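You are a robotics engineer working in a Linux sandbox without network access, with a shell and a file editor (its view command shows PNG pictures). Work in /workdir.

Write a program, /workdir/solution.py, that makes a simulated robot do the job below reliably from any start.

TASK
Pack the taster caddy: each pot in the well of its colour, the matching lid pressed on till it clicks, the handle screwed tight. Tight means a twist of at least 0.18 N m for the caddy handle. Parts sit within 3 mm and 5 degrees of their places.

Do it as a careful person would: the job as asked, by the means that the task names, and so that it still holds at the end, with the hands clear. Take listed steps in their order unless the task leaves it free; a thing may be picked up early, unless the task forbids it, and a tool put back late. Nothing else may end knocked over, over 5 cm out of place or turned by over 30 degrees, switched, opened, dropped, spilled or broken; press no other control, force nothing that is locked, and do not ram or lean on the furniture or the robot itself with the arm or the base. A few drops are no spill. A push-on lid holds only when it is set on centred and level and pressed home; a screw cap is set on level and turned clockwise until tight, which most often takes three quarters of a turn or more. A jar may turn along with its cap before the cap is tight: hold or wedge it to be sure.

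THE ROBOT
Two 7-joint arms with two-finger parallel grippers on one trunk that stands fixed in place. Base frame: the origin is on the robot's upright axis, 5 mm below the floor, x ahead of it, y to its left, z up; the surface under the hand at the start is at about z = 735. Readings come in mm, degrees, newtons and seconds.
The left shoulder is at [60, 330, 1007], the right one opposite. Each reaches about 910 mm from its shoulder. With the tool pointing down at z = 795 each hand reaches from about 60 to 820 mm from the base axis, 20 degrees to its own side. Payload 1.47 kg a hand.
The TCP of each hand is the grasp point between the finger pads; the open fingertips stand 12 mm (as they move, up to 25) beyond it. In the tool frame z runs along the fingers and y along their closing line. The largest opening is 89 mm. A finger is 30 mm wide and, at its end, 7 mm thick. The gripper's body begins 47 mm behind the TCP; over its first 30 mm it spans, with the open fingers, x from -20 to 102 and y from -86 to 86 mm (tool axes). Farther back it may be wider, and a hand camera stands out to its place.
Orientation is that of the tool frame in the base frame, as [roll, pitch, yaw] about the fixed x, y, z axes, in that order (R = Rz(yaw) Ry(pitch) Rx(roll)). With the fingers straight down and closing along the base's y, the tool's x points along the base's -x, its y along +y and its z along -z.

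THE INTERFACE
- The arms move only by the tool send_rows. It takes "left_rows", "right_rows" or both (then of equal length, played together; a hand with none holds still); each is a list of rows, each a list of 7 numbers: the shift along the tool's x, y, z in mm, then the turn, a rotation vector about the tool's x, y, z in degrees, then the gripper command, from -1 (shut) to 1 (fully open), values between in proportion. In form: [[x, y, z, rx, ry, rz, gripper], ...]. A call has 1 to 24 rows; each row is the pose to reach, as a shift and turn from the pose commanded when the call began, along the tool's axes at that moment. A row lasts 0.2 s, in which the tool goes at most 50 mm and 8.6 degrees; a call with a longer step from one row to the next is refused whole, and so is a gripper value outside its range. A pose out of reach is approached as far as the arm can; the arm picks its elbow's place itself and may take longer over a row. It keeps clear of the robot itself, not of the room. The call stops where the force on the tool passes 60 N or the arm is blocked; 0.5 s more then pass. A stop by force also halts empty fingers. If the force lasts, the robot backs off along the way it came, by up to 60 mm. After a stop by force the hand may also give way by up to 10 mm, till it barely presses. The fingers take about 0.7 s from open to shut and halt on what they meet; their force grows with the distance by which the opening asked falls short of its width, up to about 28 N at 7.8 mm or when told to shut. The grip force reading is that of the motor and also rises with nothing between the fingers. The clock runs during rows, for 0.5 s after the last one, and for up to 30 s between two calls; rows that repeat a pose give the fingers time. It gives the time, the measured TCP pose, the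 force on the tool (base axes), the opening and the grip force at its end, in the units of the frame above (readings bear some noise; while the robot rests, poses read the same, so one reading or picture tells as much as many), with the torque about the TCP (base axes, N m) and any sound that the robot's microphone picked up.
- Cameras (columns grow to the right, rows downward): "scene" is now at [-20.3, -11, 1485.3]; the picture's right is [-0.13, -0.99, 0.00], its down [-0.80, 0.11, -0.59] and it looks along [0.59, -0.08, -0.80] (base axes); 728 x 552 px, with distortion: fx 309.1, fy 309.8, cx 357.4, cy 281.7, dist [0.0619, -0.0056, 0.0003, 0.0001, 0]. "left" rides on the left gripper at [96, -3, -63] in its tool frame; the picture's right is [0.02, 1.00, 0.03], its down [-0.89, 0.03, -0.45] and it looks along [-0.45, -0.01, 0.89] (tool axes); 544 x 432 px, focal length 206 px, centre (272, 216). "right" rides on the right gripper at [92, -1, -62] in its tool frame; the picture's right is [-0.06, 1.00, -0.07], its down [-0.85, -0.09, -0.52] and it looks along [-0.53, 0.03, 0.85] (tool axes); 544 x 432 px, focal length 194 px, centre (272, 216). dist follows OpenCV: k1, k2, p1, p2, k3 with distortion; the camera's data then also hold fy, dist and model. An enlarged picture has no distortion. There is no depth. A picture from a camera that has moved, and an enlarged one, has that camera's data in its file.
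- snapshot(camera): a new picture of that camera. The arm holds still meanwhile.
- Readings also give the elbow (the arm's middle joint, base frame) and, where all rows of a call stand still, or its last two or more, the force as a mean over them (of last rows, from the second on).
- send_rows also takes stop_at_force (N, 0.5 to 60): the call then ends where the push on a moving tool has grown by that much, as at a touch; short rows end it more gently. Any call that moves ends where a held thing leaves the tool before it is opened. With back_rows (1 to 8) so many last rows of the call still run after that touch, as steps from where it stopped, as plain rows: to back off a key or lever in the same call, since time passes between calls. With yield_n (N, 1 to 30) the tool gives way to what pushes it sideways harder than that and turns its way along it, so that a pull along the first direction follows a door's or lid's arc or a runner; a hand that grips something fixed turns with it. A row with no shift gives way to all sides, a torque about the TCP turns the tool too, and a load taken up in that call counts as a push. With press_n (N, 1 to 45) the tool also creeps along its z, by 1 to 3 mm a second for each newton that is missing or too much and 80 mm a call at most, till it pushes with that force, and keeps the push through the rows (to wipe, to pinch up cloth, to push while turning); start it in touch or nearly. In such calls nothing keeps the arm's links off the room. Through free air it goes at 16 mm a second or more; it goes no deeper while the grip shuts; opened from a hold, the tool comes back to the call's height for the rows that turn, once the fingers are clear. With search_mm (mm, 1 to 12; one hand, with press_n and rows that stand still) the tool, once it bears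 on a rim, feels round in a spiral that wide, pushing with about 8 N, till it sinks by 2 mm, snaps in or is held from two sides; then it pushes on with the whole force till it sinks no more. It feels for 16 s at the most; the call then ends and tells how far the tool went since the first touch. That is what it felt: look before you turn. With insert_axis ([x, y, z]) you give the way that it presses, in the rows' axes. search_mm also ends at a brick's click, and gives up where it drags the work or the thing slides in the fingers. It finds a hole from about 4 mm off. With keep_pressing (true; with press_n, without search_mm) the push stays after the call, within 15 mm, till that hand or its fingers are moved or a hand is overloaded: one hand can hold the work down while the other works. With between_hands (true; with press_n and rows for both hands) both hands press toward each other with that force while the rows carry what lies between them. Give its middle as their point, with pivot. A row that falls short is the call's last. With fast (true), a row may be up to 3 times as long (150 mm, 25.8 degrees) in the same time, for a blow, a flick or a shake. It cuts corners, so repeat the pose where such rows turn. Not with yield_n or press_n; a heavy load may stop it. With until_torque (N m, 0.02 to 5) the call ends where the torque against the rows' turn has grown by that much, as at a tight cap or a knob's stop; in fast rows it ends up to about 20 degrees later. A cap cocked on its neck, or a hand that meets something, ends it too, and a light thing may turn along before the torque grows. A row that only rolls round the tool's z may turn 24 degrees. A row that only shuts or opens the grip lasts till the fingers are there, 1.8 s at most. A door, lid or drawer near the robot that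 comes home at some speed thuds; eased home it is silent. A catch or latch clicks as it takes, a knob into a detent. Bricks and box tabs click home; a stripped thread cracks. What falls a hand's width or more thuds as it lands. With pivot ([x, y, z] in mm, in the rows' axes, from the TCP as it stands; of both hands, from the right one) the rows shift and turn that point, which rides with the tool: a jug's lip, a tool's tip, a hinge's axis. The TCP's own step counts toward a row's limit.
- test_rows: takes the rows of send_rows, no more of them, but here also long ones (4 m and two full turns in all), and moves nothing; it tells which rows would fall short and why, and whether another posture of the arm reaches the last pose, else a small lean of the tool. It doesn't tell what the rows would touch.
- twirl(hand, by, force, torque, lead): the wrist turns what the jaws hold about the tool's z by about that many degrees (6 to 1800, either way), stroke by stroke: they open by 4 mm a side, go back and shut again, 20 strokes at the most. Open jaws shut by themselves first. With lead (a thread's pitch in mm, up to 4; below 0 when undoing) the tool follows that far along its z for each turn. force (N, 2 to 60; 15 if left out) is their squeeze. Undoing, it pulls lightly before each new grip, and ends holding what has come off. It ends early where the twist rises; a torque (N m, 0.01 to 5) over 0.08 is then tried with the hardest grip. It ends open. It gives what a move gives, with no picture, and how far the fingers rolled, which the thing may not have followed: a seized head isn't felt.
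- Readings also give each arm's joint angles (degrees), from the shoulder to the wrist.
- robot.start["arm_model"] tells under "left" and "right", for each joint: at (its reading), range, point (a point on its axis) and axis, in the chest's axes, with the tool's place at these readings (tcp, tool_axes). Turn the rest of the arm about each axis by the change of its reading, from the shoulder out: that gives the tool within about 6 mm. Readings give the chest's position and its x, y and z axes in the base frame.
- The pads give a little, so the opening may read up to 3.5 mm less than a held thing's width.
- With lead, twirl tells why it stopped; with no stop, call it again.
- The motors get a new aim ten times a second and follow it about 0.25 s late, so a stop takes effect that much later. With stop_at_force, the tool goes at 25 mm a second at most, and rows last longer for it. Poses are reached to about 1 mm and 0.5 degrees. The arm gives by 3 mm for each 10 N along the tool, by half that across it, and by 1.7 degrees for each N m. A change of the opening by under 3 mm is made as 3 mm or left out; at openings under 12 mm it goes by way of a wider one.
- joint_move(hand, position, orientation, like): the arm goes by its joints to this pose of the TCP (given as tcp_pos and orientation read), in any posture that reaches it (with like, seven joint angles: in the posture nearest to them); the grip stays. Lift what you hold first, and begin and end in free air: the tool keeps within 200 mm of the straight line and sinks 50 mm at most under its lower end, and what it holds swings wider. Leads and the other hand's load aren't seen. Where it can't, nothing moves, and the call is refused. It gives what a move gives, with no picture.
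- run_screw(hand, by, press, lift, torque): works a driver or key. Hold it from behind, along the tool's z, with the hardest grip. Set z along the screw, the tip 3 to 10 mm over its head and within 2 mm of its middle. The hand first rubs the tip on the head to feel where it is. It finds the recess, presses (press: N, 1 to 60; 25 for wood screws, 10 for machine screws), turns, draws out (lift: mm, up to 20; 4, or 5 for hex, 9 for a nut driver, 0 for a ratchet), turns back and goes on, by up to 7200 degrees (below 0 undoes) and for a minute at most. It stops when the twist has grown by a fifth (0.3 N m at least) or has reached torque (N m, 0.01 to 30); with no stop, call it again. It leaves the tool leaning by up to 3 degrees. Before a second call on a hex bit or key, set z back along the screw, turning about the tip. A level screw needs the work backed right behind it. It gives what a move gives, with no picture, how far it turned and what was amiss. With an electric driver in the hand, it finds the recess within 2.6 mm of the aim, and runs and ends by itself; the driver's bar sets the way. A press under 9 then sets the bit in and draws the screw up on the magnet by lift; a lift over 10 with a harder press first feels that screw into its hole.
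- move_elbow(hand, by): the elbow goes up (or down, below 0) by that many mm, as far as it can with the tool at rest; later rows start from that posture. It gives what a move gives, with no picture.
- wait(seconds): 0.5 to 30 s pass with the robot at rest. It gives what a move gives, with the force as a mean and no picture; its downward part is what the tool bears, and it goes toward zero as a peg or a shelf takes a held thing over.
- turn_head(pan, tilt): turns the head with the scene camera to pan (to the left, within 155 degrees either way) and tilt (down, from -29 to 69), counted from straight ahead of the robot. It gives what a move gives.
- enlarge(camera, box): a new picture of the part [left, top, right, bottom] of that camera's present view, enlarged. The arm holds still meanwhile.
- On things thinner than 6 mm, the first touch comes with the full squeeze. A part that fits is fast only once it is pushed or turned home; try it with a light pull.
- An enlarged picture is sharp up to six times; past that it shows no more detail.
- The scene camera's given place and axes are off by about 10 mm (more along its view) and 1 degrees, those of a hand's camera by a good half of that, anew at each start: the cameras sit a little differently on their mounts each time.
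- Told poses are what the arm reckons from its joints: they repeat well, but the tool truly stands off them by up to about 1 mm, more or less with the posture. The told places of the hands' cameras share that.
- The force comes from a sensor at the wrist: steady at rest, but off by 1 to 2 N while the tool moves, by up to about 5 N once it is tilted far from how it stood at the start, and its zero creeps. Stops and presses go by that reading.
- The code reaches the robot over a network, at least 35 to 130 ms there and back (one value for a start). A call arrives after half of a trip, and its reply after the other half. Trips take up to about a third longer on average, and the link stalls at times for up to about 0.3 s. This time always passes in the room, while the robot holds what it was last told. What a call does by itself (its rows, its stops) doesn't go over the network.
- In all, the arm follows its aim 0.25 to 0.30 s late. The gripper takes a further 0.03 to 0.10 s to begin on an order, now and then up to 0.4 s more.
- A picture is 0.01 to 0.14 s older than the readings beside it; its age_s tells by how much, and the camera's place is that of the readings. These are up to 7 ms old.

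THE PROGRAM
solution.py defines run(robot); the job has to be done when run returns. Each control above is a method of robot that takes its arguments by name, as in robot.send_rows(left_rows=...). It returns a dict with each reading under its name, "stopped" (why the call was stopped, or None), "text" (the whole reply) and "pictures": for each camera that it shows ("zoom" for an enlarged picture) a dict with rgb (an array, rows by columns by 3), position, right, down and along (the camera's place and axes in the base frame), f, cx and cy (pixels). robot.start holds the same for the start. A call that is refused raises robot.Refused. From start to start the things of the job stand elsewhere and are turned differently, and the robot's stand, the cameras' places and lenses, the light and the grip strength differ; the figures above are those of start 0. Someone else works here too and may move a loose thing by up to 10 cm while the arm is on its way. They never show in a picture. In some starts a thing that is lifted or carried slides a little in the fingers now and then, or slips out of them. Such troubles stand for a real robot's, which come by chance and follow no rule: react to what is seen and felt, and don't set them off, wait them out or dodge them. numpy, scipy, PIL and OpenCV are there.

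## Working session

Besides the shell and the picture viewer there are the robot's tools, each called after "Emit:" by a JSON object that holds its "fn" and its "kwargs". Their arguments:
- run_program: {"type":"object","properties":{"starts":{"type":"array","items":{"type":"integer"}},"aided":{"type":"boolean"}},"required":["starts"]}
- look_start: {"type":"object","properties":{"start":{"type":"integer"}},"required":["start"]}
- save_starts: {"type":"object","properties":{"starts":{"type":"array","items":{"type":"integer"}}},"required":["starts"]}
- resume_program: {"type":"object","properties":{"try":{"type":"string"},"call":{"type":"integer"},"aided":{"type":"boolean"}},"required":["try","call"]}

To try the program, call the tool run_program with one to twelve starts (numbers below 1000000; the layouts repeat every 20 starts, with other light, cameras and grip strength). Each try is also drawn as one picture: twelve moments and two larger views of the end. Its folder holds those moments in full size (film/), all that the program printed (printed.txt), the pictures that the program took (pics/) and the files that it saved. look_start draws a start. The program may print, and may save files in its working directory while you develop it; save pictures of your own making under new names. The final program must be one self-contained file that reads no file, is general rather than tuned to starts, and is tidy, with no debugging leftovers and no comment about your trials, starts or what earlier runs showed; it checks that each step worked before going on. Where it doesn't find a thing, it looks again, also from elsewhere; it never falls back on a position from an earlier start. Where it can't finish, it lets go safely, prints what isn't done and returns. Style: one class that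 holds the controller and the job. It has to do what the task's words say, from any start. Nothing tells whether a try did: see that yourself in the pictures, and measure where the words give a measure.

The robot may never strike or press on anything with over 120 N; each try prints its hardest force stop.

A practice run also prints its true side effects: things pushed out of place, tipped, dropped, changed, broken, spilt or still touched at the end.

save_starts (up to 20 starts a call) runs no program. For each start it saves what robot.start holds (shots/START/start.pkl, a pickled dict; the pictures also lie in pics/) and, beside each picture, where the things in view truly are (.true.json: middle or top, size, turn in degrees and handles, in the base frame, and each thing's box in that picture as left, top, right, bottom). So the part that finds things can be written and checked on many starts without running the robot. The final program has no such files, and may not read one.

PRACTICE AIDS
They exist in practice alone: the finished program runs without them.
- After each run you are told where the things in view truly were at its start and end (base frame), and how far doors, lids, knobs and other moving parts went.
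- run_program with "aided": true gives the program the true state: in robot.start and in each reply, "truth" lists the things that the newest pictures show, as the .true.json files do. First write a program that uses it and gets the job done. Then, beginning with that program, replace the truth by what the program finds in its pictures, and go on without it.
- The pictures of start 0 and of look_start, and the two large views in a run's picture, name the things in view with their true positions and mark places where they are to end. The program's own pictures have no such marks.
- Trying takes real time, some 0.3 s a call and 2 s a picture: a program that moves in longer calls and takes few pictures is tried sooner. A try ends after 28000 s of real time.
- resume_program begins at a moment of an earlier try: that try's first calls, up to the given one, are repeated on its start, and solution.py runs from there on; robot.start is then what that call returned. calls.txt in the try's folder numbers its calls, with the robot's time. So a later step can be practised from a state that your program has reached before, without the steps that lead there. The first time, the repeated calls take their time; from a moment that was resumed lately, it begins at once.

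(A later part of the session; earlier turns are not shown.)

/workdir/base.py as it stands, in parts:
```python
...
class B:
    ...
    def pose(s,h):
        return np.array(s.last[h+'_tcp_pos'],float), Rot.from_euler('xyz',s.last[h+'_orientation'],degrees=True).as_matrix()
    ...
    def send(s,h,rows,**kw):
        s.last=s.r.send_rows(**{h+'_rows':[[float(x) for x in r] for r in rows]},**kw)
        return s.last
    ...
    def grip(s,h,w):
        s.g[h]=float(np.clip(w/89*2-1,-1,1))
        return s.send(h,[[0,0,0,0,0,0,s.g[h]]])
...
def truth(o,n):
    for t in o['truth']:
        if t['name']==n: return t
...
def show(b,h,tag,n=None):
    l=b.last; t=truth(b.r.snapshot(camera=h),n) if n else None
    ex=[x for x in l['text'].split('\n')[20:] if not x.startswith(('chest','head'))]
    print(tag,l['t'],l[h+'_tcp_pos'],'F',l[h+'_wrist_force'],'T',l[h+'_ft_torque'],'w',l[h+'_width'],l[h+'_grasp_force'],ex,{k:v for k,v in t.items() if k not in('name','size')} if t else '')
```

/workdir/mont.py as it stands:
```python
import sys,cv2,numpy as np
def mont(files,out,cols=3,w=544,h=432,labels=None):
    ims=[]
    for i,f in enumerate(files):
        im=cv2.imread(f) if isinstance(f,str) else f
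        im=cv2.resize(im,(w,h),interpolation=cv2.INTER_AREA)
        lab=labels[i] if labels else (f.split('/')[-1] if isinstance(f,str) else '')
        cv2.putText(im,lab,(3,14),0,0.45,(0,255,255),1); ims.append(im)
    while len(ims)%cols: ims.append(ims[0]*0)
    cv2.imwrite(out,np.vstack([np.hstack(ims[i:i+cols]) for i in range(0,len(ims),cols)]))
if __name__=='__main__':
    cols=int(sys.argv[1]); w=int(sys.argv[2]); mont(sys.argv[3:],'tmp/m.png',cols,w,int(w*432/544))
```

Emit:
{"fn": "run_program", "kwargs": {"starts": [0], "aided": true}}

```text
start 0: the program ran to its end; ended at 69 s after 60 calls; force stops 0; side effects: caddy handle is still touched; picture: runs/007_start0/film.png
truly, at the start (base frame, mm): taster caddy middle [601.0, -33.0, 757.0], turned -163.0 degrees; red cracker pot middle [663.0, -196.0, 774.0], turned -109.0 degrees; green cracker pot middle [511.0, -338.0, 774.0], turned -122.0 degrees; orange cracker pot middle [426.0, 237.0, 774.0], turned 36.0 degrees; cream cracker pot middle [638.0, 282.0, 774.0], turned 121.0 degrees; red pot lid middle [583.0, 182.0, 750.0], turned 75.0 degrees; green pot lid middle [467.0, -258.0, 750.0], turned 62.0 degrees; orange pot lid middle [438.0, 131.0, 750.0], turned 111.0 degrees; cream pot lid middle [388.0, -152.0, 746.0], turned -114.0 degrees; caddy handle middle [426.0, -352.0, 758.0], turned -116.0 degrees; caddy parts board middle [549.0, 207.0, 739.0], turned -89.0 degrees; caddy parts board middle [540.0, -263.0, 739.0], turned -90.0 degrees; caddy leaflet middle [860.0, -4.0, 868.0], turned -87.0 degrees
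truly, at the end (base frame, mm): taster caddy middle [601.0, -33.0, 757.0], turned -163.0 degrees; red cracker pot middle [663.0, -196.0, 774.0], turned -109.0 degrees; green cracker pot middle [511.0, -338.0, 774.0], turned -122.0 degrees; orange cracker pot middle [426.0, 237.0, 774.0], turned 36.0 degrees; cream cracker pot middle [638.0, 282.0, 774.0], turned 121.0 degrees; red pot lid middle [583.0, 182.0, 750.0], turned 75.0 degrees; green pot lid middle [466.0, -258.0, 750.0], turned 62.0 degrees; orange pot lid middle [438.0, 131.0, 750.0], turned 111.0 degrees; cream pot lid middle [388.0, -152.0, 746.0], turned -114.0 degrees; caddy handle middle [601.0, -33.0, 824.0], turned 163.0 degrees; caddy leaflet middle [860.0, -4.0, 868.0], turned -87.0 degrees; caddy parts board middle [540.0, -263.0, 739.0], turned -90.0 degrees; caddy parts board middle [549.0, 207.0, 739.0], turned -89.0 degrees
truly, parts that move: brown mailer left front ear turns from 90 (shut) to 0 (open) degrees: -0 at the start, -0 to -0 on the way, -0 at the end; brown mailer front wall turns from 90 (shut) to 0 (open) degrees: 0 at the start, 0 to 0 on the way, 0 at the end; brown mailer left inner wall turns from 90 (shut) to 0 (open) degrees: 0 at the start, 0 to 0 on the way, 0 at the end; brown mailer left wall top turns from 90 (shut) to 0 (open) degrees: 0 at the start, 0 to 0 on the way, 0 at the end; brown mailer left outer wall turns from 90 (shut) to 0 (open) degrees: 0 at the start, 0 to 0 on the way, 0 at the end
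ong as the tool got F [0.5, 0.6, 0.2] w 36.0 t 56.3
touch 56.3 [600.8, -33.0, 872.9] F [0.5, 0.6, 0.2] T [-0.06, 0.05, 0.0] w 36.0 28.0 ["stopped in row 10 (right hand): the force on the tool changed by as much as was asked; the commanded pose now lies on the row's line, as far along as the tool got"] {'centre': [601.0, -33.0, 825.0], 'yaw': 90.0, 'tilt': 0, 'foot_top_z': [768.0, 882.0]}
press 57.9 [600.9, -32.9, 872.9] F [-2.2, -1.5, 6.3] T [-0.09, 0.15, 0.01] w 36.0 27.9 [] {'centre': [601.0, -33.0, 825.0], 'yaw': 90.0, 'tilt': 0, 'foot_top_z': [768.0, 882.0]}
turn 59.9 [600.9, -33.0, 872.7] F [-2.8, -1.6, 6.1] T [-0.04, 0.11, 0.04] w 36.0 27.9 [] {'centre': [601.0, -33.0, 825.0], 'yaw': 42.0, 'tilt': 0, 'foot_top_z': [768.0, 882.0]}
{'name': 'taster caddy', 'centre': [601.0, -33.0, 757.0], 'size': [182.0, 182.0, 43.0], 'yaw': -163.0, 'tilt': 0, 'foot_top_z': [735.0, 778.0]}
turn 61.8 [600.9, -33.0, 872.5] F [-2.9, -1.7, 6.4] T [-0.03, 0.14, 0.03] w 36.0 27.7 [] {'centre': [601.0, -33.0, 825.0], 'yaw': -6.0, 'tilt': 0, 'foot_top_z': [768.0, 881.0]}
{'name': 'taster caddy', 'centre': [601.0, -33.0, 757.0], 'size': [182.0, 182.0, 43.0], 'yaw': -163.0, 'tilt': 0, 'foot_top_z': [735.0, 778.0]}
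turn 63.7 [600.8, -32.9, 872.2] F [-2.3, -0.9, 4.5] T [-0.04, 0.08, 0.04] w 36.0 28.2 [] {'centre': [601.0, -33.0, 824.0], 'yaw': -54.0, 'tilt': 0, 'foot_top_z': [767.0, 881.0]}
{'name': 'taster caddy', 'centre': [601.0, -33.0, 757.0], 'size': [182.0, 182.0, 43.0], 'yaw': -163.0, 'tilt': 0, 'foot_top_z': [735.0, 778.0]}
turn 65.6 [600.8, -32.8, 872.1] F [-1.6, -1.2, 4.2] T [-0.03, 0.12, 0.04] w 36.0 28.5 [] {'centre': [601.0, -33.0, 824.0], 'yaw': -102.0, 'tilt': 0, 'foot_top_z': [767.0, 881.0]}
{'name': 'taster caddy', 'centre': [601.0, -33.0, 757.0], 'size': [182.0, 182.0, 43.0], 'yaw': -163.0, 'tilt': 0, 'foot_top_z': [735.0, 778.0]}
turn 67.5 [600.8, -32.9, 871.9] F [-1.6, 0.6, 5.4] T [-0.11, 0.16, 0.04] w 36.0 27.9 [] {'centre': [601.0, -33.0, 824.0], 'yaw': -150.0, 'tilt': 0, 'foot_top_z': [767.0, 881.0]}
{'name': 'taster caddy', 'centre': [601.0, -33.0, 757.0], 'size': [182.0, 182.0, 43.0], 'yaw': -163.0, 'tilt': 0, 'foot_top_z': [735.0, 778.0]}
turn 69.3 [600.9, -32.8, 871.7] F [-2.9, -0.8, 5.7] T [-0.09, 0.15, 0.03] w 36.0 28.1 [] {'centre': [601.0, -33.0, 824.0], 'yaw': 163.0, 'tilt': 0, 'foot_top_z': [767.0, 881.0]}
{'name': 'taster caddy', 'centre': [601.0, -33.0, 757.0], 'size': [182.0, 182.0, 43.0], 'yaw': -163.0, 'tilt': 0, 'foot_top_z': [735.0, 778.0]}
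```

```bash
cd /workdir; d=$(ls -d runs/* | tail -1); head -19 $d/printed.txt | sed 's/stopped in row.*tool got/STOP/'; tail -3 $d/calls.txt; python3 mont.py 3 450 $d/pics/*zoom.png
```

```text
grip 14.0 [428.9, -346.8, 773.8] F [0.2, 0.3, 0.1] T [-0.03, 0.0, 0.0] w 20.0 28.0 [] {'centre': [427.0, -352.0, 758.0], 'yaw': -115.0, 'tilt': 84, 'foot_top_z': [733.0, 782.0]}
go right [440 -40 755] err [-0.3  0.1 13.3] [-0.1 -0.1 -0.2] STOP F [0.2, 0.2, 0.7] w 20.0 t 26.1
laid 26.1 [439.7, -39.9, 768.3] F [0.2, 0.2, 0.7] T [-0.08, 0.04, -0.01] w 20.0 28.1 ["STOP"] {'centre': [437.0, -33.0, 753.0], 'yaw': 105.0, 'tilt': 89, 'foot_top_z': [733.0, 772.0]}
open 27.1 [439.7, -39.9, 768.3] F [0.3, 0.3, -0.1] T [-0.04, 0.05, -0.01] w 31.6 0.1 [] {'centre': [439.0, -32.0, 753.0], 'yaw': 29.0, 'tilt': 89, 'foot_top_z': [731.0, 775.0]}
tilted 30.2 [445.3, -53.8, 766.8] F [0.9, 2.4, 2.3] T [-0.48, -0.02, 0.17] w 31.6 0.1 [] {'centre': [441.0, -35.0, 752.0], 'yaw': 22.0, 'tilt': 89, 'foot_top_z': [728.0, 776.0]}
grip 31.3 [446.2, -52.4, 769.1] F [0.9, 2.8, 9.5] T [-0.61, -0.09, 0.13] w 19.6 28.0 [] {'centre': [441.0, -39.0, 753.0], 'yaw': 20.0, 'tilt': 90, 'foot_top_z': [731.0, 775.0]}
go right [446.2 -52.4 849.1] err [-1.4 -1.8 -3.3] [ 0.1  0.2 -0.1] None F [0.7, 2.2, 1.5] w 19.6 t 33.2
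upright 36.8 [436.5, -23.2, 852.3] F [1.7, -1.5, -0.3] T [0.18, 0.19, -0.1] w 19.6 27.7 [] {'centre': [442.0, -38.0, 838.0], 'yaw': 95.0, 'tilt': 2, 'foot_top_z': [780.0, 895.0]}
[29.1, 30.0, 28.8, 102.6, -43.7, 82.5, -33.4]
stood 40.6 [436.1, -23.3, 807.7] F [1.4, -1.5, -0.3] T [0.18, 0.14, -0.08] w 19.6 27.6 [] {'centre': [442.0, -39.0, 793.0], 'yaw': 95.0, 'tilt': 2, 'foot_top_z': [735.0, 850.0]}
open 42.0 [436.0, -23.6, 807.6] F [1.1, -1.4, 0.2] T [0.18, 0.13, -0.05] w 50.4 0.1 [] {'centre': [443.0, -37.0, 792.0], 'yaw': 90.0, 'tilt': 0, 'foot_top_z': [735.0, 849.0]}
away 43.7 [414.4, 34.8, 885.7] F [1.9, -1.7, 0.0] T [0.19, 0.21, -0.12] w 50.4 0.1 [] {'centre': [443.0, -37.0, 792.0], 'yaw': 90.0, 'tilt': 0, 'foot_top_z': [735.0, 849.0]}
grip 49.9 [443.2, -36.6, 840.0] F [0.1, 0.4, 0.0] T [-0.03, 0.02, 0.0] w 36.0 27.9 [] {'centre': [443.0, -37.0, 792.0], 'yaw': 90.0, 'tilt': 0, 'foot_top_z': [735.0, 849.0]}
lift 51.4 [442.4, -36.9, 893.5] F [0.4, -0.2, -0.2] T [0.04, 0.06, 0.0] w 36.0 27.9 [] {'centre': [443.0, -36.0, 846.0], 'yaw': 90.0, 'tilt': 1, 'foot_top_z': [788.0, 903.0]}
over 53.7 [600.6, -33.6, 885.2] F [0.4, 0.0, -0.2] T [0.0, 0.06, 0.0] w 36.0 29.1 [] {'centre': [600.0, -33.0, 837.0], 'yaw': 90.0, 'tilt': 1, 'foot_top_z': [780.0, 894.0]}
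go right [601.2 -33.4 859. ] err [-0.5  0.4 13.9] [-0.1  0.  -0.1] STOP F [0.5, 0.6, 0.2] w 36.0 t 56.3
touch 56.3 [600.8, -33.0, 872.9] F [0.5, 0.6, 0.2] T [-0.06, 0.05, 0.0] w 36.0 28.0 ["STOP"] {'centre': [601.0, -33.0, 825.0], 'yaw': 90.0, 'tilt': 0, 'foot_top_z': [768.0, 882.0]}
press 57.9 [600.9, -32.9, 872.9] F [-2.2, -1.5, 6.3] T [-0.09, 0.15, 0.01] w 36.0 27.9 [] {'centre': [601.0, -33.0, 825.0], 'yaw': 90.0, 'tilt': 0, 'foot_top_z': [768.0, 882.0]}
turn 59.9 [600.9, -33.0, 872.7] F [-2.8, -1.6, 6.1] T [-0.04, 0.11, 0.04] w 36.0 27.9 [] {'centre': [601.0, -33.0, 825.0], 'yaw': 42.0, 'tilt': 0, 'foot_top_z': [768.0, 882.0]}
58 67.5 s snapshot
59 69.3 s send_rows
60 69.4 s snapshot
```

View /workdir/tmp/m.png

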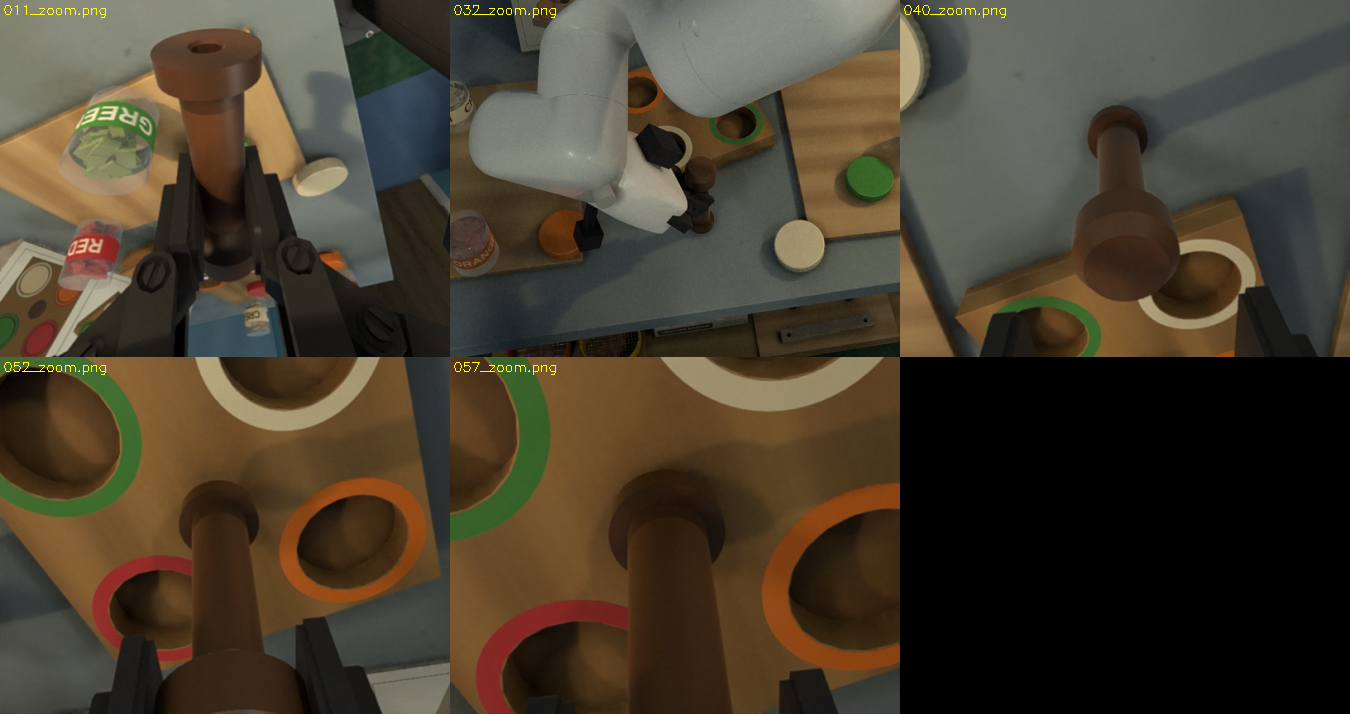

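```bash
cd /workdir; cat base.py > solution.py; cat >> solution.py <<'EOF'
def run(robot):
    b=B(robot); h='right'; s=1.07; N='caddy handle'
    b.last=robot.wait(seconds=0.5); b.g[h]=-1
    for k in range(3):
        b.last=robot.twirl(hand=h,by=720,force=25,lead=1.5,torque=0.25); show(b,h,'twirl',N); print(truth(robot.snapshot(camera=h),'taster caddy'), b.last['right_orientation'])
        print({k:v for k,v in b.last.items() if k not in('text','truth') and not k.startswith(('left','right_'))})
        if b.last['stopped']: break
    b.grip(h,0)
    p,R=b.pose(h)
    for k in range(8):
        b.send(h,[[0,0,0,0,0,i*.7,-1] for i in range(1,4)],press_n=12); show(b,h,'turn',N); print(truth(b.last,'taster caddy')['yaw'],b.last['right_orientation'])
EOF
```

```text
(no output)
```

Emit:
{"fn": "resume_program", "kwargs": {"try": "runs/007_start0", "call": 59, "aided": true}}

```text
start 0: the program ran to its end; ended at 169 s after 24 calls; force stops 0; side effects: caddy handle is still touched; picture: runs/008_start0/film.png
truly, at the start (base frame, mm): taster caddy middle [601.0, -33.0, 757.0], turned -163.0 degrees; red cracker pot middle [663.0, -196.0, 774.0], turned -109.0 degrees; green cracker pot middle [511.0, -338.0, 774.0], turned -122.0 degrees; orange cracker pot middle [426.0, 237.0, 774.0], turned 36.0 degrees; cream cracker pot middle [638.0, 282.0, 774.0], turned 121.0 degrees; red pot lid middle [583.0, 182.0, 750.0], turned 75.0 degrees; green pot lid middle [467.0, -258.0, 750.0], turned 62.0 degrees; orange pot lid middle [438.0, 131.0, 750.0], turned 111.0 degrees; cream pot lid middle [388.0, -152.0, 746.0], turned -114.0 degrees; caddy handle middle [426.0, -352.0, 758.0], turned -116.0 degrees; caddy parts board middle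 [549.0, 207.0, 739.0], turned -89.0 degrees; caddy parts board middle [540.0, -263.0, 739.0], turned -90.0 degrees; caddy leaflet middle [860.0, -4.0, 868.0], turned -87.0 degrees
truly, at the end (base frame, mm): taster caddy middle [601.0, -33.0, 757.0], turned -169.0 degrees; red cracker pot middle [663.0, -196.0, 774.0], turned -109.0 degrees; green cracker pot middle [511.0, -338.0, 774.0], turned -122.0 degrees; orange cracker pot middle [426.0, 237.0, 774.0], turned 36.0 degrees; cream cracker pot middle [638.0, 282.0, 774.0], turned 121.0 degrees; red pot lid middle [583.0, 182.0, 750.0], turned 75.0 degrees; green pot lid middle [466.0, -258.0, 750.0], turned 62.0 degrees; orange pot lid middle [438.0, 131.0, 750.0], turned 111.0 degrees; cream pot lid middle [388.0, -152.0, 746.0], turned -114.0 degrees; caddy handle middle [601.0, -33.0, 820.0], turned -96.0 degrees; caddy leaflet middle [860.0, -4.0, 868.0], turned -87.0 degrees; caddy parts board middle [540.0, -263.0, 739.0], turned -90.0 degrees; caddy parts board middle [549.0, 207.0, 739.0], turned -89.0 degrees
truly, parts that move: brown mailer left front ear turns from 90 (shut) to 0 (open) degrees: -0 at the start, -0 to -0 on the way, -0 at the end; brown mailer front wall turns from 90 (shut) to 0 (open) degrees: 0 at the start, 0 to 0 on the way, 0 at the end; brown mailer left inner wall turns from 90 (shut) to 0 (open) degrees: 0 at the start, 0 to 0 on the way, 0 at the end; brown mailer left wall top turns from 90 (shut) to 0 (open) degrees: 0 at the start, 0 to 0 on the way, 0 at the end; brown mailer left outer wall turns from 90 (shut) to 0 (open) degrees: 0 at the start, 0 to 0 on the way, 0 at the end
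.0, 1.0, 0.0], [0.0, 0.0, 1.0]], 'head pan, tilt': [-7.7, 53.6], 'fingers rolled': 720.0, 'strokes': 5, 'pictures': {}}
twirl 156.7 [601.0, -33.4, 870.2] F [0.1, 0.3, 0.2] T [-0.04, 0.01, 0.0] w 53.6 0.1 ['fingers rolled: 236.0', 'strokes: 4', 'stopped: the twist at the wrist rose to the torque asked for'] {'centre': [601.0, -33.0, 820.0], 'yaw': -91.0, 'tilt': 0, 'foot_top_z': [763.0, 877.0]}
{'name': 'taster caddy', 'centre': [601.0, -33.0, 757.0], 'size': [182.0, 182.0, 43.0], 'yaw': -168.0, 'tilt': 0, 'foot_top_z': [735.0, 778.0]} [-179.5, -1.0, 58.4]
{'stopped': 'the twist at the wrist rose to the torque asked for', 't': 156.7, 'chest position': [-0.1, -0.1, 1007.0], 'chest axes': [[1.0, 0.0, 0.0], [0.0, 1.0, 0.0], [0.0, 0.0, 1.0]], 'head pan, tilt': [-7.7, 53.6], 'fingers rolled': 236.0, 'strokes': 4, 'pictures': {}}
turn 159.9 [601.1, -33.3, 870.3] F [-6.7, -4.5, 13.8] T [-0.03, 0.17, 0.24] w 36.0 27.5 [] {'centre': [601.0, -33.0, 820.0], 'yaw': -92.0, 'tilt': 0, 'foot_top_z': [763.0, 877.0]}
-168.0 [-179.5, -1.2, 56.8]
turn 161.1 [601.1, -33.2, 870.2] F [-6.0, -3.5, 12.3] T [0.05, 0.15, 0.26] w 36.0 27.9 [] {'centre': [601.0, -33.0, 820.0], 'yaw': -94.0, 'tilt': 0, 'foot_top_z': [763.0, 877.0]}
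-168.0 [-179.6, -1.3, 54.6]
turn 162.4 [601.4, -32.9, 870.2] F [-5.5, -2.9, 11.8] T [-0.2, -0.04, 0.28] w 36.0 28.7 [] {'centre': [601.0, -33.0, 820.0], 'yaw': -96.0, 'tilt': 0, 'foot_top_z': [763.0, 877.0]}
-169.0 [-179.6, -1.3, 52.8]
turn 163.7 [601.7, -32.4, 870.1] F [-2.2, -1.5, 10.5] T [-0.15, -0.08, 0.5] w 36.0 27.9 [] {'centre': [601.0, -33.0, 820.0], 'yaw': -96.0, 'tilt': 0, 'foot_top_z': [763.0, 877.0]}
-169.0 [-179.7, -1.4, 50.9]
turn 164.9 [602.1, -32.0, 870.0] F [-2.9, -2.0, 11.5] T [-0.15, -0.07, 0.44] w 36.0 27.4 [] {'centre': [601.0, -33.0, 820.0], 'yaw': -96.0, 'tilt': 0, 'foot_top_z': [763.0, 877.0]}
-169.0 [-179.9, -1.6, 48.8]
turn 166.2 [602.5, -31.7, 869.8] F [-2.0, -0.4, 11.3] T [-0.13, -0.03, 0.42] w 36.0 27.7 [] {'centre': [601.0, -33.0, 820.0], 'yaw': -96.0, 'tilt': 0, 'foot_top_z': [763.0, 877.0]}
-169.0 [-179.8, -1.6, 46.6]
turn 167.5 [602.6, -31.6, 869.5] F [-2.5, -0.4, 11.7] T [-0.16, -0.07, 0.36] w 35.6 26.1 [] {'centre': [601.0, -33.0, 820.0], 'yaw': -96.0, 'tilt': 0, 'foot_top_z': [763.0, 877.0]}
-169.0 [-179.6, -1.3, 44.4]
turn 168.7 [602.8, -31.5, 869.3] F [-0.3, 0.0, 10.5] T [-0.09, -0.1, 0.26] w 35.6 26.2 [] {'centre': [601.0, -33.0, 820.0], 'yaw': -96.0, 'tilt': 0, 'foot_top_z': [763.0, 877.0]}
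-169.0 [-179.6, -1.3, 42.2]
```

```bash
cd /workdir; d=$(ls -d runs/* | tail -1); head -12 $d/printed.txt | sed 's/stopped in row.*tool got/STOP/'
```

```text
twirl 121.3 [600.1, -33.0, 870.8] F [0.4, 0.6, 0.2] T [-0.09, 0.06, 0.0] w 53.6 0.0 ['fingers rolled: 720.0', 'strokes: 5'] {'centre': [600.0, -33.0, 821.0], 'yaw': 163.0, 'tilt': 0, 'foot_top_z': [764.0, 878.0]}
{'name': 'taster caddy', 'centre': [600.0, -33.0, 757.0], 'size': [182.0, 182.0, 43.0], 'yaw': -163.0, 'tilt': 0, 'foot_top_z': [735.0, 778.0]} [-179.9, 0.8, -107.9]
{'stopped': None, 't': 121.3, 'chest position': [-0.1, -0.1, 1007.0], 'chest axes': [[1.0, 0.0, 0.0], [0.0, 1.0, 0.0], [0.0, 0.0, 1.0]], 'head pan, tilt': [-7.7, 53.6], 'fingers rolled': 720.0, 'strokes': 5, 'pictures': {}}
twirl 156.7 [601.0, -33.4, 870.2] F [0.1, 0.3, 0.2] T [-0.04, 0.01, 0.0] w 53.6 0.1 ['fingers rolled: 236.0', 'strokes: 4', 'stopped: the twist at the wrist rose to the torque asked for'] {'centre': [601.0, -33.0, 820.0], 'yaw': -91.0, 'tilt': 0, 'foot_top_z': [763.0, 877.0]}
{'name': 'taster caddy', 'centre': [601.0, -33.0, 757.0], 'size': [182.0, 182.0, 43.0], 'yaw': -168.0, 'tilt': 0, 'foot_top_z': [735.0, 778.0]} [-179.5, -1.0, 58.4]
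{'stopped': 'the twist at the wrist rose to the torque asked for', 't': 156.7, 'chest position': [-0.1, -0.1, 1007.0], 'chest axes': [[1.0, 0.0, 0.0], [0.0, 1.0, 0.0], [0.0, 0.0, 1.0]], 'head pan, tilt': [-7.7, 53.6], 'fingers rolled': 236.0, 'strokes': 4, 'pictures': {}}
turn 159.9 [601.1, -33.3, 870.3] F [-6.7, -4.5, 13.8] T [-0.03, 0.17, 0.24] w 36.0 27.5 [] {'centre': [601.0, -33.0, 820.0], 'yaw': -92.0, 'tilt': 0, 'foot_top_z': [763.0, 877.0]}
-168.0 [-179.5, -1.2, 56.8]
turn 161.1 [601.1, -33.2, 870.2] F [-6.0, -3.5, 12.3] T [0.05, 0.15, 0.26] w 36.0 27.9 [] {'centre': [601.0, -33.0, 820.0], 'yaw': -94.0, 'tilt': 0, 'foot_top_z': [763.0, 877.0]}
-168.0 [-179.6, -1.3, 54.6]
turn 162.4 [601.4, -32.9, 870.2] F [-5.5, -2.9, 11.8] T [-0.2, -0.04, 0.28] w 36.0 28.7 [] {'centre': [601.0, -33.0, 820.0], 'yaw': -96.0, 'tilt': 0, 'foot_top_z': [763.0, 877.0]}
-169.0 [-179.6, -1.3, 52.8]
```

```bash
cd /workdir; df -h . | tail -1; mkdir -p src; cat > src/00_head.py <<'EOF'
"""Pack the taster caddy: pots into their wells, lids clicked on, the handle screwed tight.

Things are found by matching the outlines of their shapes to the edges in the pictures.
The caddy's rings give the size of the kit and serve to calibrate the cameras.
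Units are mm, degrees, newtons and newton metres; places are in the base frame.
"""
from types import SimpleNamespace

import cv2
import numpy as np
from scipy.optimize import least_squares
from scipy.spatial.transform import Rotation

UP = np.array([0.0, 0.0, 1.0])
SIDE = {"left": 1, "right": -1}
COLOURS = ("green", "red", "orange", "cream")

# The robot.
UPPER_ARM, FOREARM, WRIST_OFFSET, HAND_LENGTH = 297.7, 351.2, 76.0, 247.0
FULL_OPENING = 89.0

EOF
cat > src/10_geom.py <<'EOF'

def unit(v):
    return v / (np.linalg.norm(v, axis=-1, keepdims=True) + 1e-12)


def across(v, axis):
    """The part of v that is square to a unit axis."""
    return v - (v @ axis)[..., None] * axis


def heading(yaw):
    return np.array([np.cos(np.radians(yaw)), np.sin(np.radians(yaw)), 0.0])


def bearing(v):
    return np.degrees(np.arctan2(v[1], v[0]))


def angle(a, b):
    return np.degrees(np.arccos(np.clip(unit(a) @ unit(b), -1, 1)))


def turn(axis, degrees=1.0):
    return cv2.Rodrigues(np.radians(degrees) * np.asarray(axis, float))[0]


def swing(a, b):
    """The least turn that takes direction a to direction b."""
    return turn(unit(np.cross(a, b)), angle(a, b))


def pointing_down(yaw):
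    """Tool axes with the fingers down and the hand's camera looking towards yaw."""
    return turn(UP, yaw) @ np.diag([-1.0, 1.0, -1.0])


def leaning(yaw, degrees):
    """The turn that leans downward fingers towards yaw."""
    return turn(heading(yaw - 90), degrees)


def finger_length(opening):
    """How far the fingertips stand beyond the TCP."""
    return np.interp(opening, [0, 20, 35, 50, 62, 75, 89], [24.1, 25.2, 24.5, 22.8, 20.5, 17.4, 12.2])

EOF
cat > src/30_motion.py <<'EOF'
    # ------------------------------------------------------------------ moving

    def note(self, reply):
        """Keep the readings and the sounds of a reply."""
        if "left_tcp_pos" in reply:
            self.state = reply
        self.sounds += [line for line in reply["text"].splitlines() if line.startswith("heard")]
        return reply

    def pose(self, hand):
        axes = Rotation.from_euler("xyz", self.state[hand + "_orientation"], degrees=True).as_matrix()
        return np.array(self.state[hand + "_tcp_pos"], float), axes

    def outward(self, hand, place):
        """The bearing of a place from the hand's shoulder."""
        return bearing(place - self.shoulder[hand])

    def ease(self, hand, place, axes):
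        """How far inside its limits the arm stays at a pose, elbow up; below 0 it can't get there."""
        shoulder, z = self.shoulder[hand], axes[:, 2]
        flange, elbow = place - HAND_LENGTH * z, shoulder + 250 * UP
        for _ in range(4):
            out = unit(across(flange - elbow, z))
            wrist = flange - WRIST_OFFSET * out
            span, line = np.linalg.norm(wrist - shoulder), unit(wrist - shoulder)
            along = min((span ** 2 + UPPER_ARM ** 2 - FOREARM ** 2) / (2 * span), UPPER_ARM)
            elbow = shoulder + along * line + np.sqrt(max(UPPER_ARM ** 2 - along ** 2, 0)) * unit(across(UP, line))
        bend = np.degrees(np.arctan2((wrist - elbow) @ out, (wrist - elbow) @ z))
        return min(UPPER_ARM + FOREARM - 8 - span, span - 190, angle(out, -axes[:, 0]) - 14, bend - 12)

    def send(self, hand, poses, **options):
        """One call that takes the tool through the given (place, axes) poses."""
        here, axes = self.pose(hand)
        grip = float(np.clip(2 * self.opening[hand] / FULL_OPENING - 1, -1, 1))
        rows = [[*(axes.T @ (p - here)).tolist(),
                 *Rotation.from_matrix(axes.T @ r).as_rotvec(degrees=True).tolist(), grip] for p, r in poses]
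        return self.note(self.robot.send_rows(**{hand + "_rows": rows}, **options))

    def path(self, hand, place, axes, step):
        """Poses on the straight way to a pose, rolling round the side that the wrist allows."""
        here, now = self.pose(hand)
        leans = [swing(-UP, r[:, 2]) for r in (now, axes)]
        yaw, end = (bearing(-(lean.T @ r)[:, 0]) for lean, r in zip(leans, (now, axes)))
        first, last = Rotation.from_matrix(leans).as_rotvec(degrees=True)
        short = (end - yaw + 180) % 360 - 180
        start = (yaw - self.outward(hand, here - HAND_LENGTH * now[:, 2])) % 360
        finish = (end - self.outward(hand, place - HAND_LENGTH * axes[:, 2])) % 360
        swept = self.outward(hand, place) - self.outward(hand, here)
        roll = short + 360 * round((finish - start + swept - short) / 360)
        if np.linalg.norm(place - here) < 150 and abs(short) < 4:
            roll = short
        turning = np.hypot(roll, np.linalg.norm(last - first)) * 1.15
        count = max(1, int(np.ceil(max(np.linalg.norm(place - here) / step, turning / 8))))
        return [(here + k * (place - here), turn(first + k * (last - first)) @ pointing_down(yaw + k * roll))
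                for k in np.arange(1, count + 1) / count]

    def move(self, hand, place, axes=None, step=40.0, within=3.0):
        """Go straight to a pose through free air. Tells whether the tool got there."""
        axes = self.pose(hand)[1] if axes is None else axes
        for _ in range(4):
            poses = self.path(hand, place, axes, step)
            for i in range(0, len(poses), 24):
                here, now = self.pose(hand)
                behind = np.linalg.norm(poses[i][0] - here) > 49 or Rotation.from_matrix(
                    now.T @ poses[i][1]).magnitude() > np.radians(8.5)
                if behind or self.send(hand, poses[i:i + 24])["stopped"]:
                    break
            here, now = self.pose(hand)
            if np.linalg.norm(here - place) < within and np.abs(now - axes).max() < 0.025:
                return True
        return False

    def set_opening(self, hand, opening):
        """Open or shut the fingers where they are. Gives the width that they come to."""
        self.opening[hand] = opening
        return self.send(hand, [self.pose(hand)])[hand + "_width"]

    def feel(self, hand, place, axes, force=3.0, step=2.0):
        """Go slowly towards a pose until the tool touches something. Tells whether it did."""
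        step = max(step, np.linalg.norm(place - self.pose(hand)[0]) / 23.5)
        return bool(self.send(hand, self.path(hand, place, axes, step), stop_at_force=force)["stopped"])

EOF
cat > src/collect.py <<'EOF'
    def __init__(self, robot):
        self.robot=robot; self.state=robot.start; self.sounds=[]
        self.opening={h:89. for h in SIDE}
        self.shoulder={h:np.array(robot.start['chest position'])+robot.start['arm_model'][h]['point'][0] for h in SIDE}
        self.mount={}
        for h in SIDE:
            p,R=self.pose(h); c=robot.start['pictures'][h]
            self.mount[h]=(R.T@(c['position']-p),R.T@np.array([c['right'],c['down'],c['along']]).T,c['f'])
        self.log=[]
    def shot(self,h,c,half,tag):
        p,R=self.pose(h); t,A,f=self.mount[h]
        d=(c+half*np.array([[1,0,0],[-1,0,0],[0,1,0],[0,-1,0],[.7,.7,0],[.7,-.7,0],[-.7,.7,0],[-.7,-.7,0]])-p-R@t)@(R@A); u=d[:,:2]/d[:,2:]*f+[272,216]
        box=np.clip(np.r_[u.min(0),u.max(0)],0,[544,432]*2).astype(int).tolist()
        self.rec(h,self.robot.enlarge(camera=h,box=box),tag)
    def rec(self,h,o,tag):
        z=dict(list(o['pictures'].values())[0]); z['rgb']=None
        self.log.append(dict(z,camera=h,tag=tag,truth=o['truth']))
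        pickle.dump(self.log,open('log.pkl','wb'))
    def view(self,h,c,rel,out,side,dist,fwd=15):
        az=self.outward(h,c)
        for more in range(0,50,5):
            R=leaning(az,out+more)@leaning(az+90*SIDE[h],side)@pointing_down(az+SIDE[h]*rel)
            p=c-R@(self.mount[h][0]+dist*np.array([-np.sin(np.radians(fwd)),0,np.cos(np.radians(fwd))]))
            if self.ease(h,p,R)>5: break
        else:
            print('no view',h,c,rel); return False
        ok=self.move(h,p,R)
        if not ok: print('FAIL',h,np.round(p),rel,out+more,side,round(self.ease(h,p,R)),np.round(self.pose(h)[0]-p),self.state['stopped'],self.state[h+'_joint angles'])
        if self.state[h+'_elbow'][2]<1100: print('low elbow',h,np.round(p),self.state[h+'_joint angles'])
        return True
    def park(self,h):
        p=np.array([240,SIDE[h]*620,1020.])
        if not self.move(h,p,pointing_down(self.outward(h,p)+SIDE[h]*40)): print('park fail',self.state['text'])
import pickle
def run(robot):
    s=C(robot); th={t['name']:t for t in robot.start['truth']}
    for h in SIDE: s.park(h)
    s.note(robot.turn_head(pan=0,tilt=52))
    o=robot.snapshot(camera='scene'); s.rec('scene',o,'full'); c=o['pictures']['scene']
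    th.update({t['name']:t for t in o['truth']})
    A=np.array([c['right'],c['down'],c['along']]).T
    for y in (370,0,-370):
        d=(np.array([[x,y+k,735] for x in (260,900) for k in (-270,270)])-c['position'])@A; u=d[:,:2]/d[:,2:]*c['f']+[c['cx'],c['cy']]
        s.rec('scene',robot.enlarge(camera='scene',box=np.clip(np.r_[u.min(0),u.max(0)],0,[728,552]*2).astype(int).tolist()),'tile')
    cad=np.array(th['taster caddy']['centre'])
    for h in SIDE:
        for rel,out,side,dist in [(30,0,0,260),(60,10,-20,240),(170,5,15,300),(100,20,0,230)]:
            if s.view(h,cad,rel,out,side,dist): s.shot(h,cad,135,'taster caddy')
        for n,t in th.items():
            if ('pot' in n or 'handle' in n) and (t['centre'][1]-cad[1])*SIDE[h]>0:
                c=np.array(t['centre'])
                for rel in (85,25):
                    if s.view(h,c,rel,0,0,210,30): s.shot(h,c,85 if 'handle' in n else 70,n)
        s.park(h)
EOF
(cat src/00_head.py src/10_geom.py; echo "class C:"; cat src/30_motion.py src/collect.py) > solution.py
```

```text
/dev/vda        252G  1.5G   80G   2% /
```

Emit:
{"fn": "run_program", "kwargs": {"starts": [7,19], "aided": true}}

```text
start 7: the program ran to its end; ended at 97 s after 62 calls; force stops 0; side effects: none; picture: runs/009_start7/film.png
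truly, at the start (base frame, mm): taster caddy middle [668.0, -205.0, 744.0], turned -19.0 degrees; red cracker pot middle [678.0, -14.0, 760.0], turned 65.0 degrees; green cracker pot middle [644.0, -459.0, 760.0], turned -45.0 degrees; orange cracker pot middle [799.0, 39.0, 760.0], turned 103.0 degrees; cream cracker pot middle [513.0, -526.0, 760.0], turned 100.0 degrees; red pot lid middle [498.0, -416.0, 737.0], turned -154.0 degrees; green pot lid middle [456.0, -287.0, 729.0], turned 43.0 degrees; orange pot lid middle [590.0, 86.0, 737.0], turned -112.0 degrees; cream pot lid middle [426.0, -437.0, 737.0], turned 175.0 degrees; caddy handle middle [551.0, -338.0, 744.0], turned 138.0 degrees; caddy parts board middle [548.0, -445.0, 727.0], turned -91.0 degrees; brown mailer left lid wing middle [463.0, -640.0, 724.0], turned to 0.0 degrees (shut 90.0, open 0.0); caddy parts board middle [662.0, 74.0, 727.0], turned -85.0 degrees; brown mailer left back ear middle [391.0, -696.0, 724.0], turned to 0.0 degrees (shut 90.0, open 0.0); brown mailer left inner wall middle [287.0, -718.0, 724.0], turned to 0.0 degrees (shut 90.0, open 0.0); brown mailer left wall top middle [309.0, -738.0, 724.0], turned to 0.0 degrees (shut 90.0, open 0.0)
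truly, at the end (base frame, mm): taster caddy middle [668.0, -205.0, 744.0], turned -19.0 degrees; red cracker pot middle [678.0, -14.0, 760.0], turned 65.0 degrees; green cracker pot middle [644.0, -459.0, 760.0], turned -45.0 degrees; orange cracker pot middle [799.0, 39.0, 760.0], turned 103.0 degrees; cream cracker pot middle [513.0, -526.0, 760.0], turned 100.0 degrees; red pot lid middle [498.0, -416.0, 737.0], turned -154.0 degrees; green pot lid middle [456.0, -287.0, 729.0], turned 43.0 degrees; orange pot lid middle [590.0, 86.0, 737.0], turned -112.0 degrees; cream pot lid middle [426.0, -437.0, 737.0], turned 175.0 degrees; caddy handle middle [551.0, -338.0, 744.0], turned 138.0 degrees; brown mailer left inner wall middle [287.0, -718.0, 724.0], turned to 0.0 degrees (shut 90.0, open 0.0); brown mailer left wall top middle [309.0, -738.0, 724.0], turned to 0.0 degrees (shut 90.0, open 0.0); brown mailer left outer wall middle [331.0, -758.0, 724.0], turned to 0.0 degrees (shut 90.0, open 0.0); brown mailer left back ear middle [391.0, -696.0, 724.0], turned to 0.0 degrees (shut 90.0, open 0.0); brown mailer left front ear middle [274.0, -824.0, 724.0], turned to -0.0 degrees (shut 90.0, open 0.0); brown mailer left lid wing middle [463.0, -640.0, 724.0], turned to 0.0 degrees (shut 90.0, open 0.0)
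truly, parts that move: brown mailer left lid wing turns from 90 (shut) to 0 (open) degrees: 0 at the start, 0 to 0 on the way, 0 at the end; brown mailer left back ear turns from 90 (shut) to 0 (open) degrees: 0 at the start, 0 to 0 on the way, 0 at the end; brown mailer left inner wall turns from 90 (shut) to 0 (open) degrees: 0 at the start, 0 to 0 on the way, 0 at the end; brown mailer left wall top turns from 90 (shut) to 0 (open) degrees: 0 at the start, 0 to 0 on the way, 0 at the end; brown mailer left outer wall turns from 90 (shut) to 0 (open) degrees: 0 at the start, 0 to 0 on the way, 0 at the end; brown mailer left front ear turns from 90 (shut) to 0 (open) degrees: -0 at the start, -0 to -0 on the way, -0 at the end; brown mailer tuck flap turns from 90 (shut) to 0 (open) degrees: -0 at the start, -0 to -0 on the way, -0 at the end; brown mailer lid turns from 90 (shut) to 0 (open) degrees: -0 at the start, -0 to -0 on the way, -0 at the end

start 19: the program ran to its end; ended at 92 s after 61 calls; force stops 0; side effects: none; picture: runs/009_start19/film.png
truly, at the start (base frame, mm): taster caddy middle [695.0, 27.0, 748.0], turned -83.0 degrees; red cracker pot middle [491.0, -149.0, 759.0], turned -7.0 degrees; green cracker pot middle [787.0, 333.0, 756.0], turned 8.0 degrees; orange cracker pot middle [804.0, -192.0, 760.0], turned -13.0 degrees; cream cracker pot middle [762.0, 186.0, 759.0], turned -108.0 degrees; red pot lid middle [480.0, 196.0, 741.0], turned 87.0 degrees; green pot lid middle [578.0, -140.0, 741.0], turned -125.0 degrees; orange pot lid middle [660.0, 313.0, 741.0], turned -31.0 degrees; cream pot lid middle [538.0, -293.0, 741.0], turned 163.0 degrees; caddy handle middle [730.0, -255.0, 751.0], turned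 -130.0 degrees; caddy parts board middle [601.0, 253.0, 731.0], turned -86.0 degrees; caddy parts board middle [652.0, -225.0, 731.0], turned -88.0 degrees
truly, at the end (base frame, mm): taster caddy middle [695.0, 27.0, 748.0], turned -83.0 degrees; red cracker pot middle [491.0, -149.0, 759.0], turned -7.0 degrees; green cracker pot middle [787.0, 333.0, 756.0], turned 8.0 degrees; orange cracker pot middle [804.0, -192.0, 760.0], turned -13.0 degrees; cream cracker pot middle [762.0, 186.0, 759.0], turned -108.0 degrees; red pot lid middle [480.0, 196.0, 741.0], turned 87.0 degrees; green pot lid middle [578.0, -140.0, 741.0], turned -125.0 degrees; orange pot lid middle [660.0, 313.0, 741.0], turned -31.0 degrees; cream pot lid middle [538.0, -293.0, 741.0], turned 163.0 degrees; caddy handle middle [730.0, -255.0, 751.0], turned -130.0 degrees; brown mailer left front ear middle [498.0, -640.0, 729.0], turned to -0.0 degrees (shut 90.0, open 0.0); brown mailer left inner wall middle [526.0, -537.0, 729.0], turned to 0.0 degrees (shut 90.0, open 0.0); brown mailer left wall top middle [545.0, -560.0, 729.0], turned to 0.0 degrees (shut 90.0, open 0.0); brown mailer left outer wall middle [564.0, -583.0, 729.0], turned to 0.0 degrees (shut 90.0, open 0.0)
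truly, parts that move: brown mailer left front ear turns from 90 (shut) to 0 (open) degrees: -0 at the start, -0 to -0 on the way, -0 at the end; brown mailer left inner wall turns from 90 (shut) to 0 (open) degrees: 0 at the start, 0 to 0 on the way, 0 at the end; brown mailer left wall top turns from 90 (shut) to 0 (open) degrees: 0 at the start, 0 to 0 on the way, 0 at the end; brown mailer left outer wall turns from 90 (shut) to 0 (open) degrees: 0 at the start, 0 to 0 on the way, 0 at the end; brown mailer left lid wing turns from 90 (shut) to 0 (open) degrees: 0 at the start, 0 to 0 on the way, 0 at the end; brown mailer left back ear turns from 90 (shut) to 0 (open) degrees: 0 at the start, 0 to 0 on the way, 0 at the end; brown mailer tuck flap turns from 90 (shut) to 0 (open) degrees: -0 at the start, -0 to -0 on the way, -0 at the end; brown mailer lid turns from 90 (shut) to 0 (open) degrees: -0 at the start, -0 to -0 on the way, -0 at the end
```

```bash
cd /workdir; ls runs; d=$(ls -d runs/* | tail -1); python3 mont.py 8 200 $d/pics/*zoom.png
```

```text
002_start0
003_start0
004_start0
006_start0
007_start0
008_start0
009_start19
009_start7
```

View /workdir/tmp/m.png

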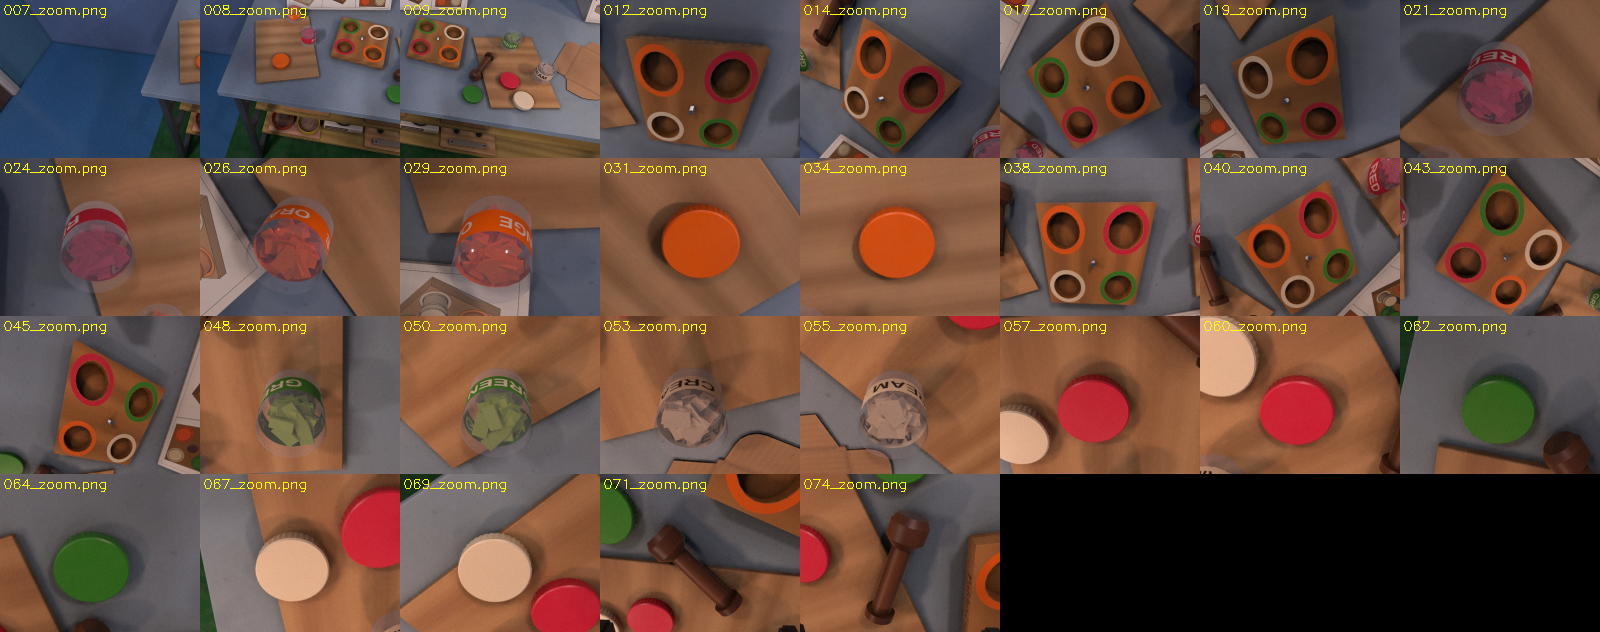

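```bash
cd /workdir
python3 -c "
import pickle,numpy as np
for v in pickle.load(open('runs/009_start7/log.pkl','rb'))[:4]: print(v['position'],v['along'],v['f'],v['cx'],v['cy'])"; python3 mont.py 2 640 runs/009_start7/pics/006_scene.png runs/009_start19/pics/00[56]_scene.png
```

```text
[-1.7700e+01  1.0000e-01  1.4875e+03] [ 6.144e-01  7.000e-04 -7.890e-01] 360.7 372.7 270.1
[-1.7700e+01  1.0000e-01  1.4875e+03] [ 0.6144  0.0008 -0.789 ] 1015.2 815.8 230.3
[-1.7700e+01  1.0000e-01  1.4875e+03] [ 0.6144  0.0008 -0.789 ] 1009.5 364.1 229.0
[-1.7700e+01  1.0000e-01  1.4875e+03] [ 0.6144  0.0008 -0.789 ] 1008.3 -87.0 229.2
```

View /workdir/tmp/m.png

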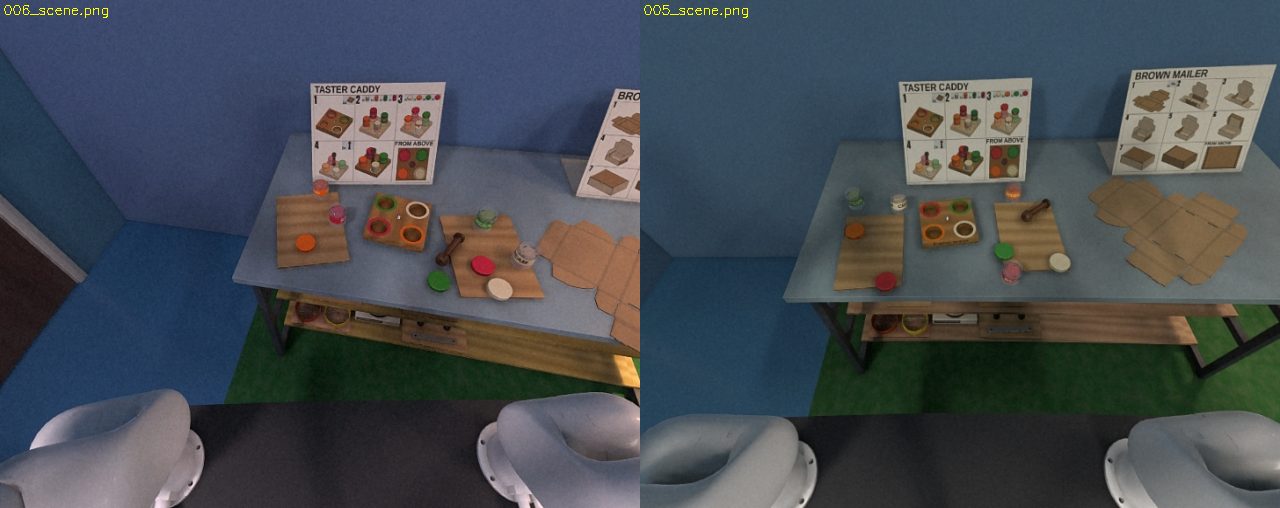

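```bash
cd /workdir; sed -i 's/for y in (370,0,-370)/for y in (300,0,-300)/; s/for x in (260,900)/for x in (240,1000)/' src/collect.py; (cat src/00_head.py src/10_geom.py; echo "class C:"; cat src/30_motion.py src/collect.py) > solution.py
```

```text
(no output)
```

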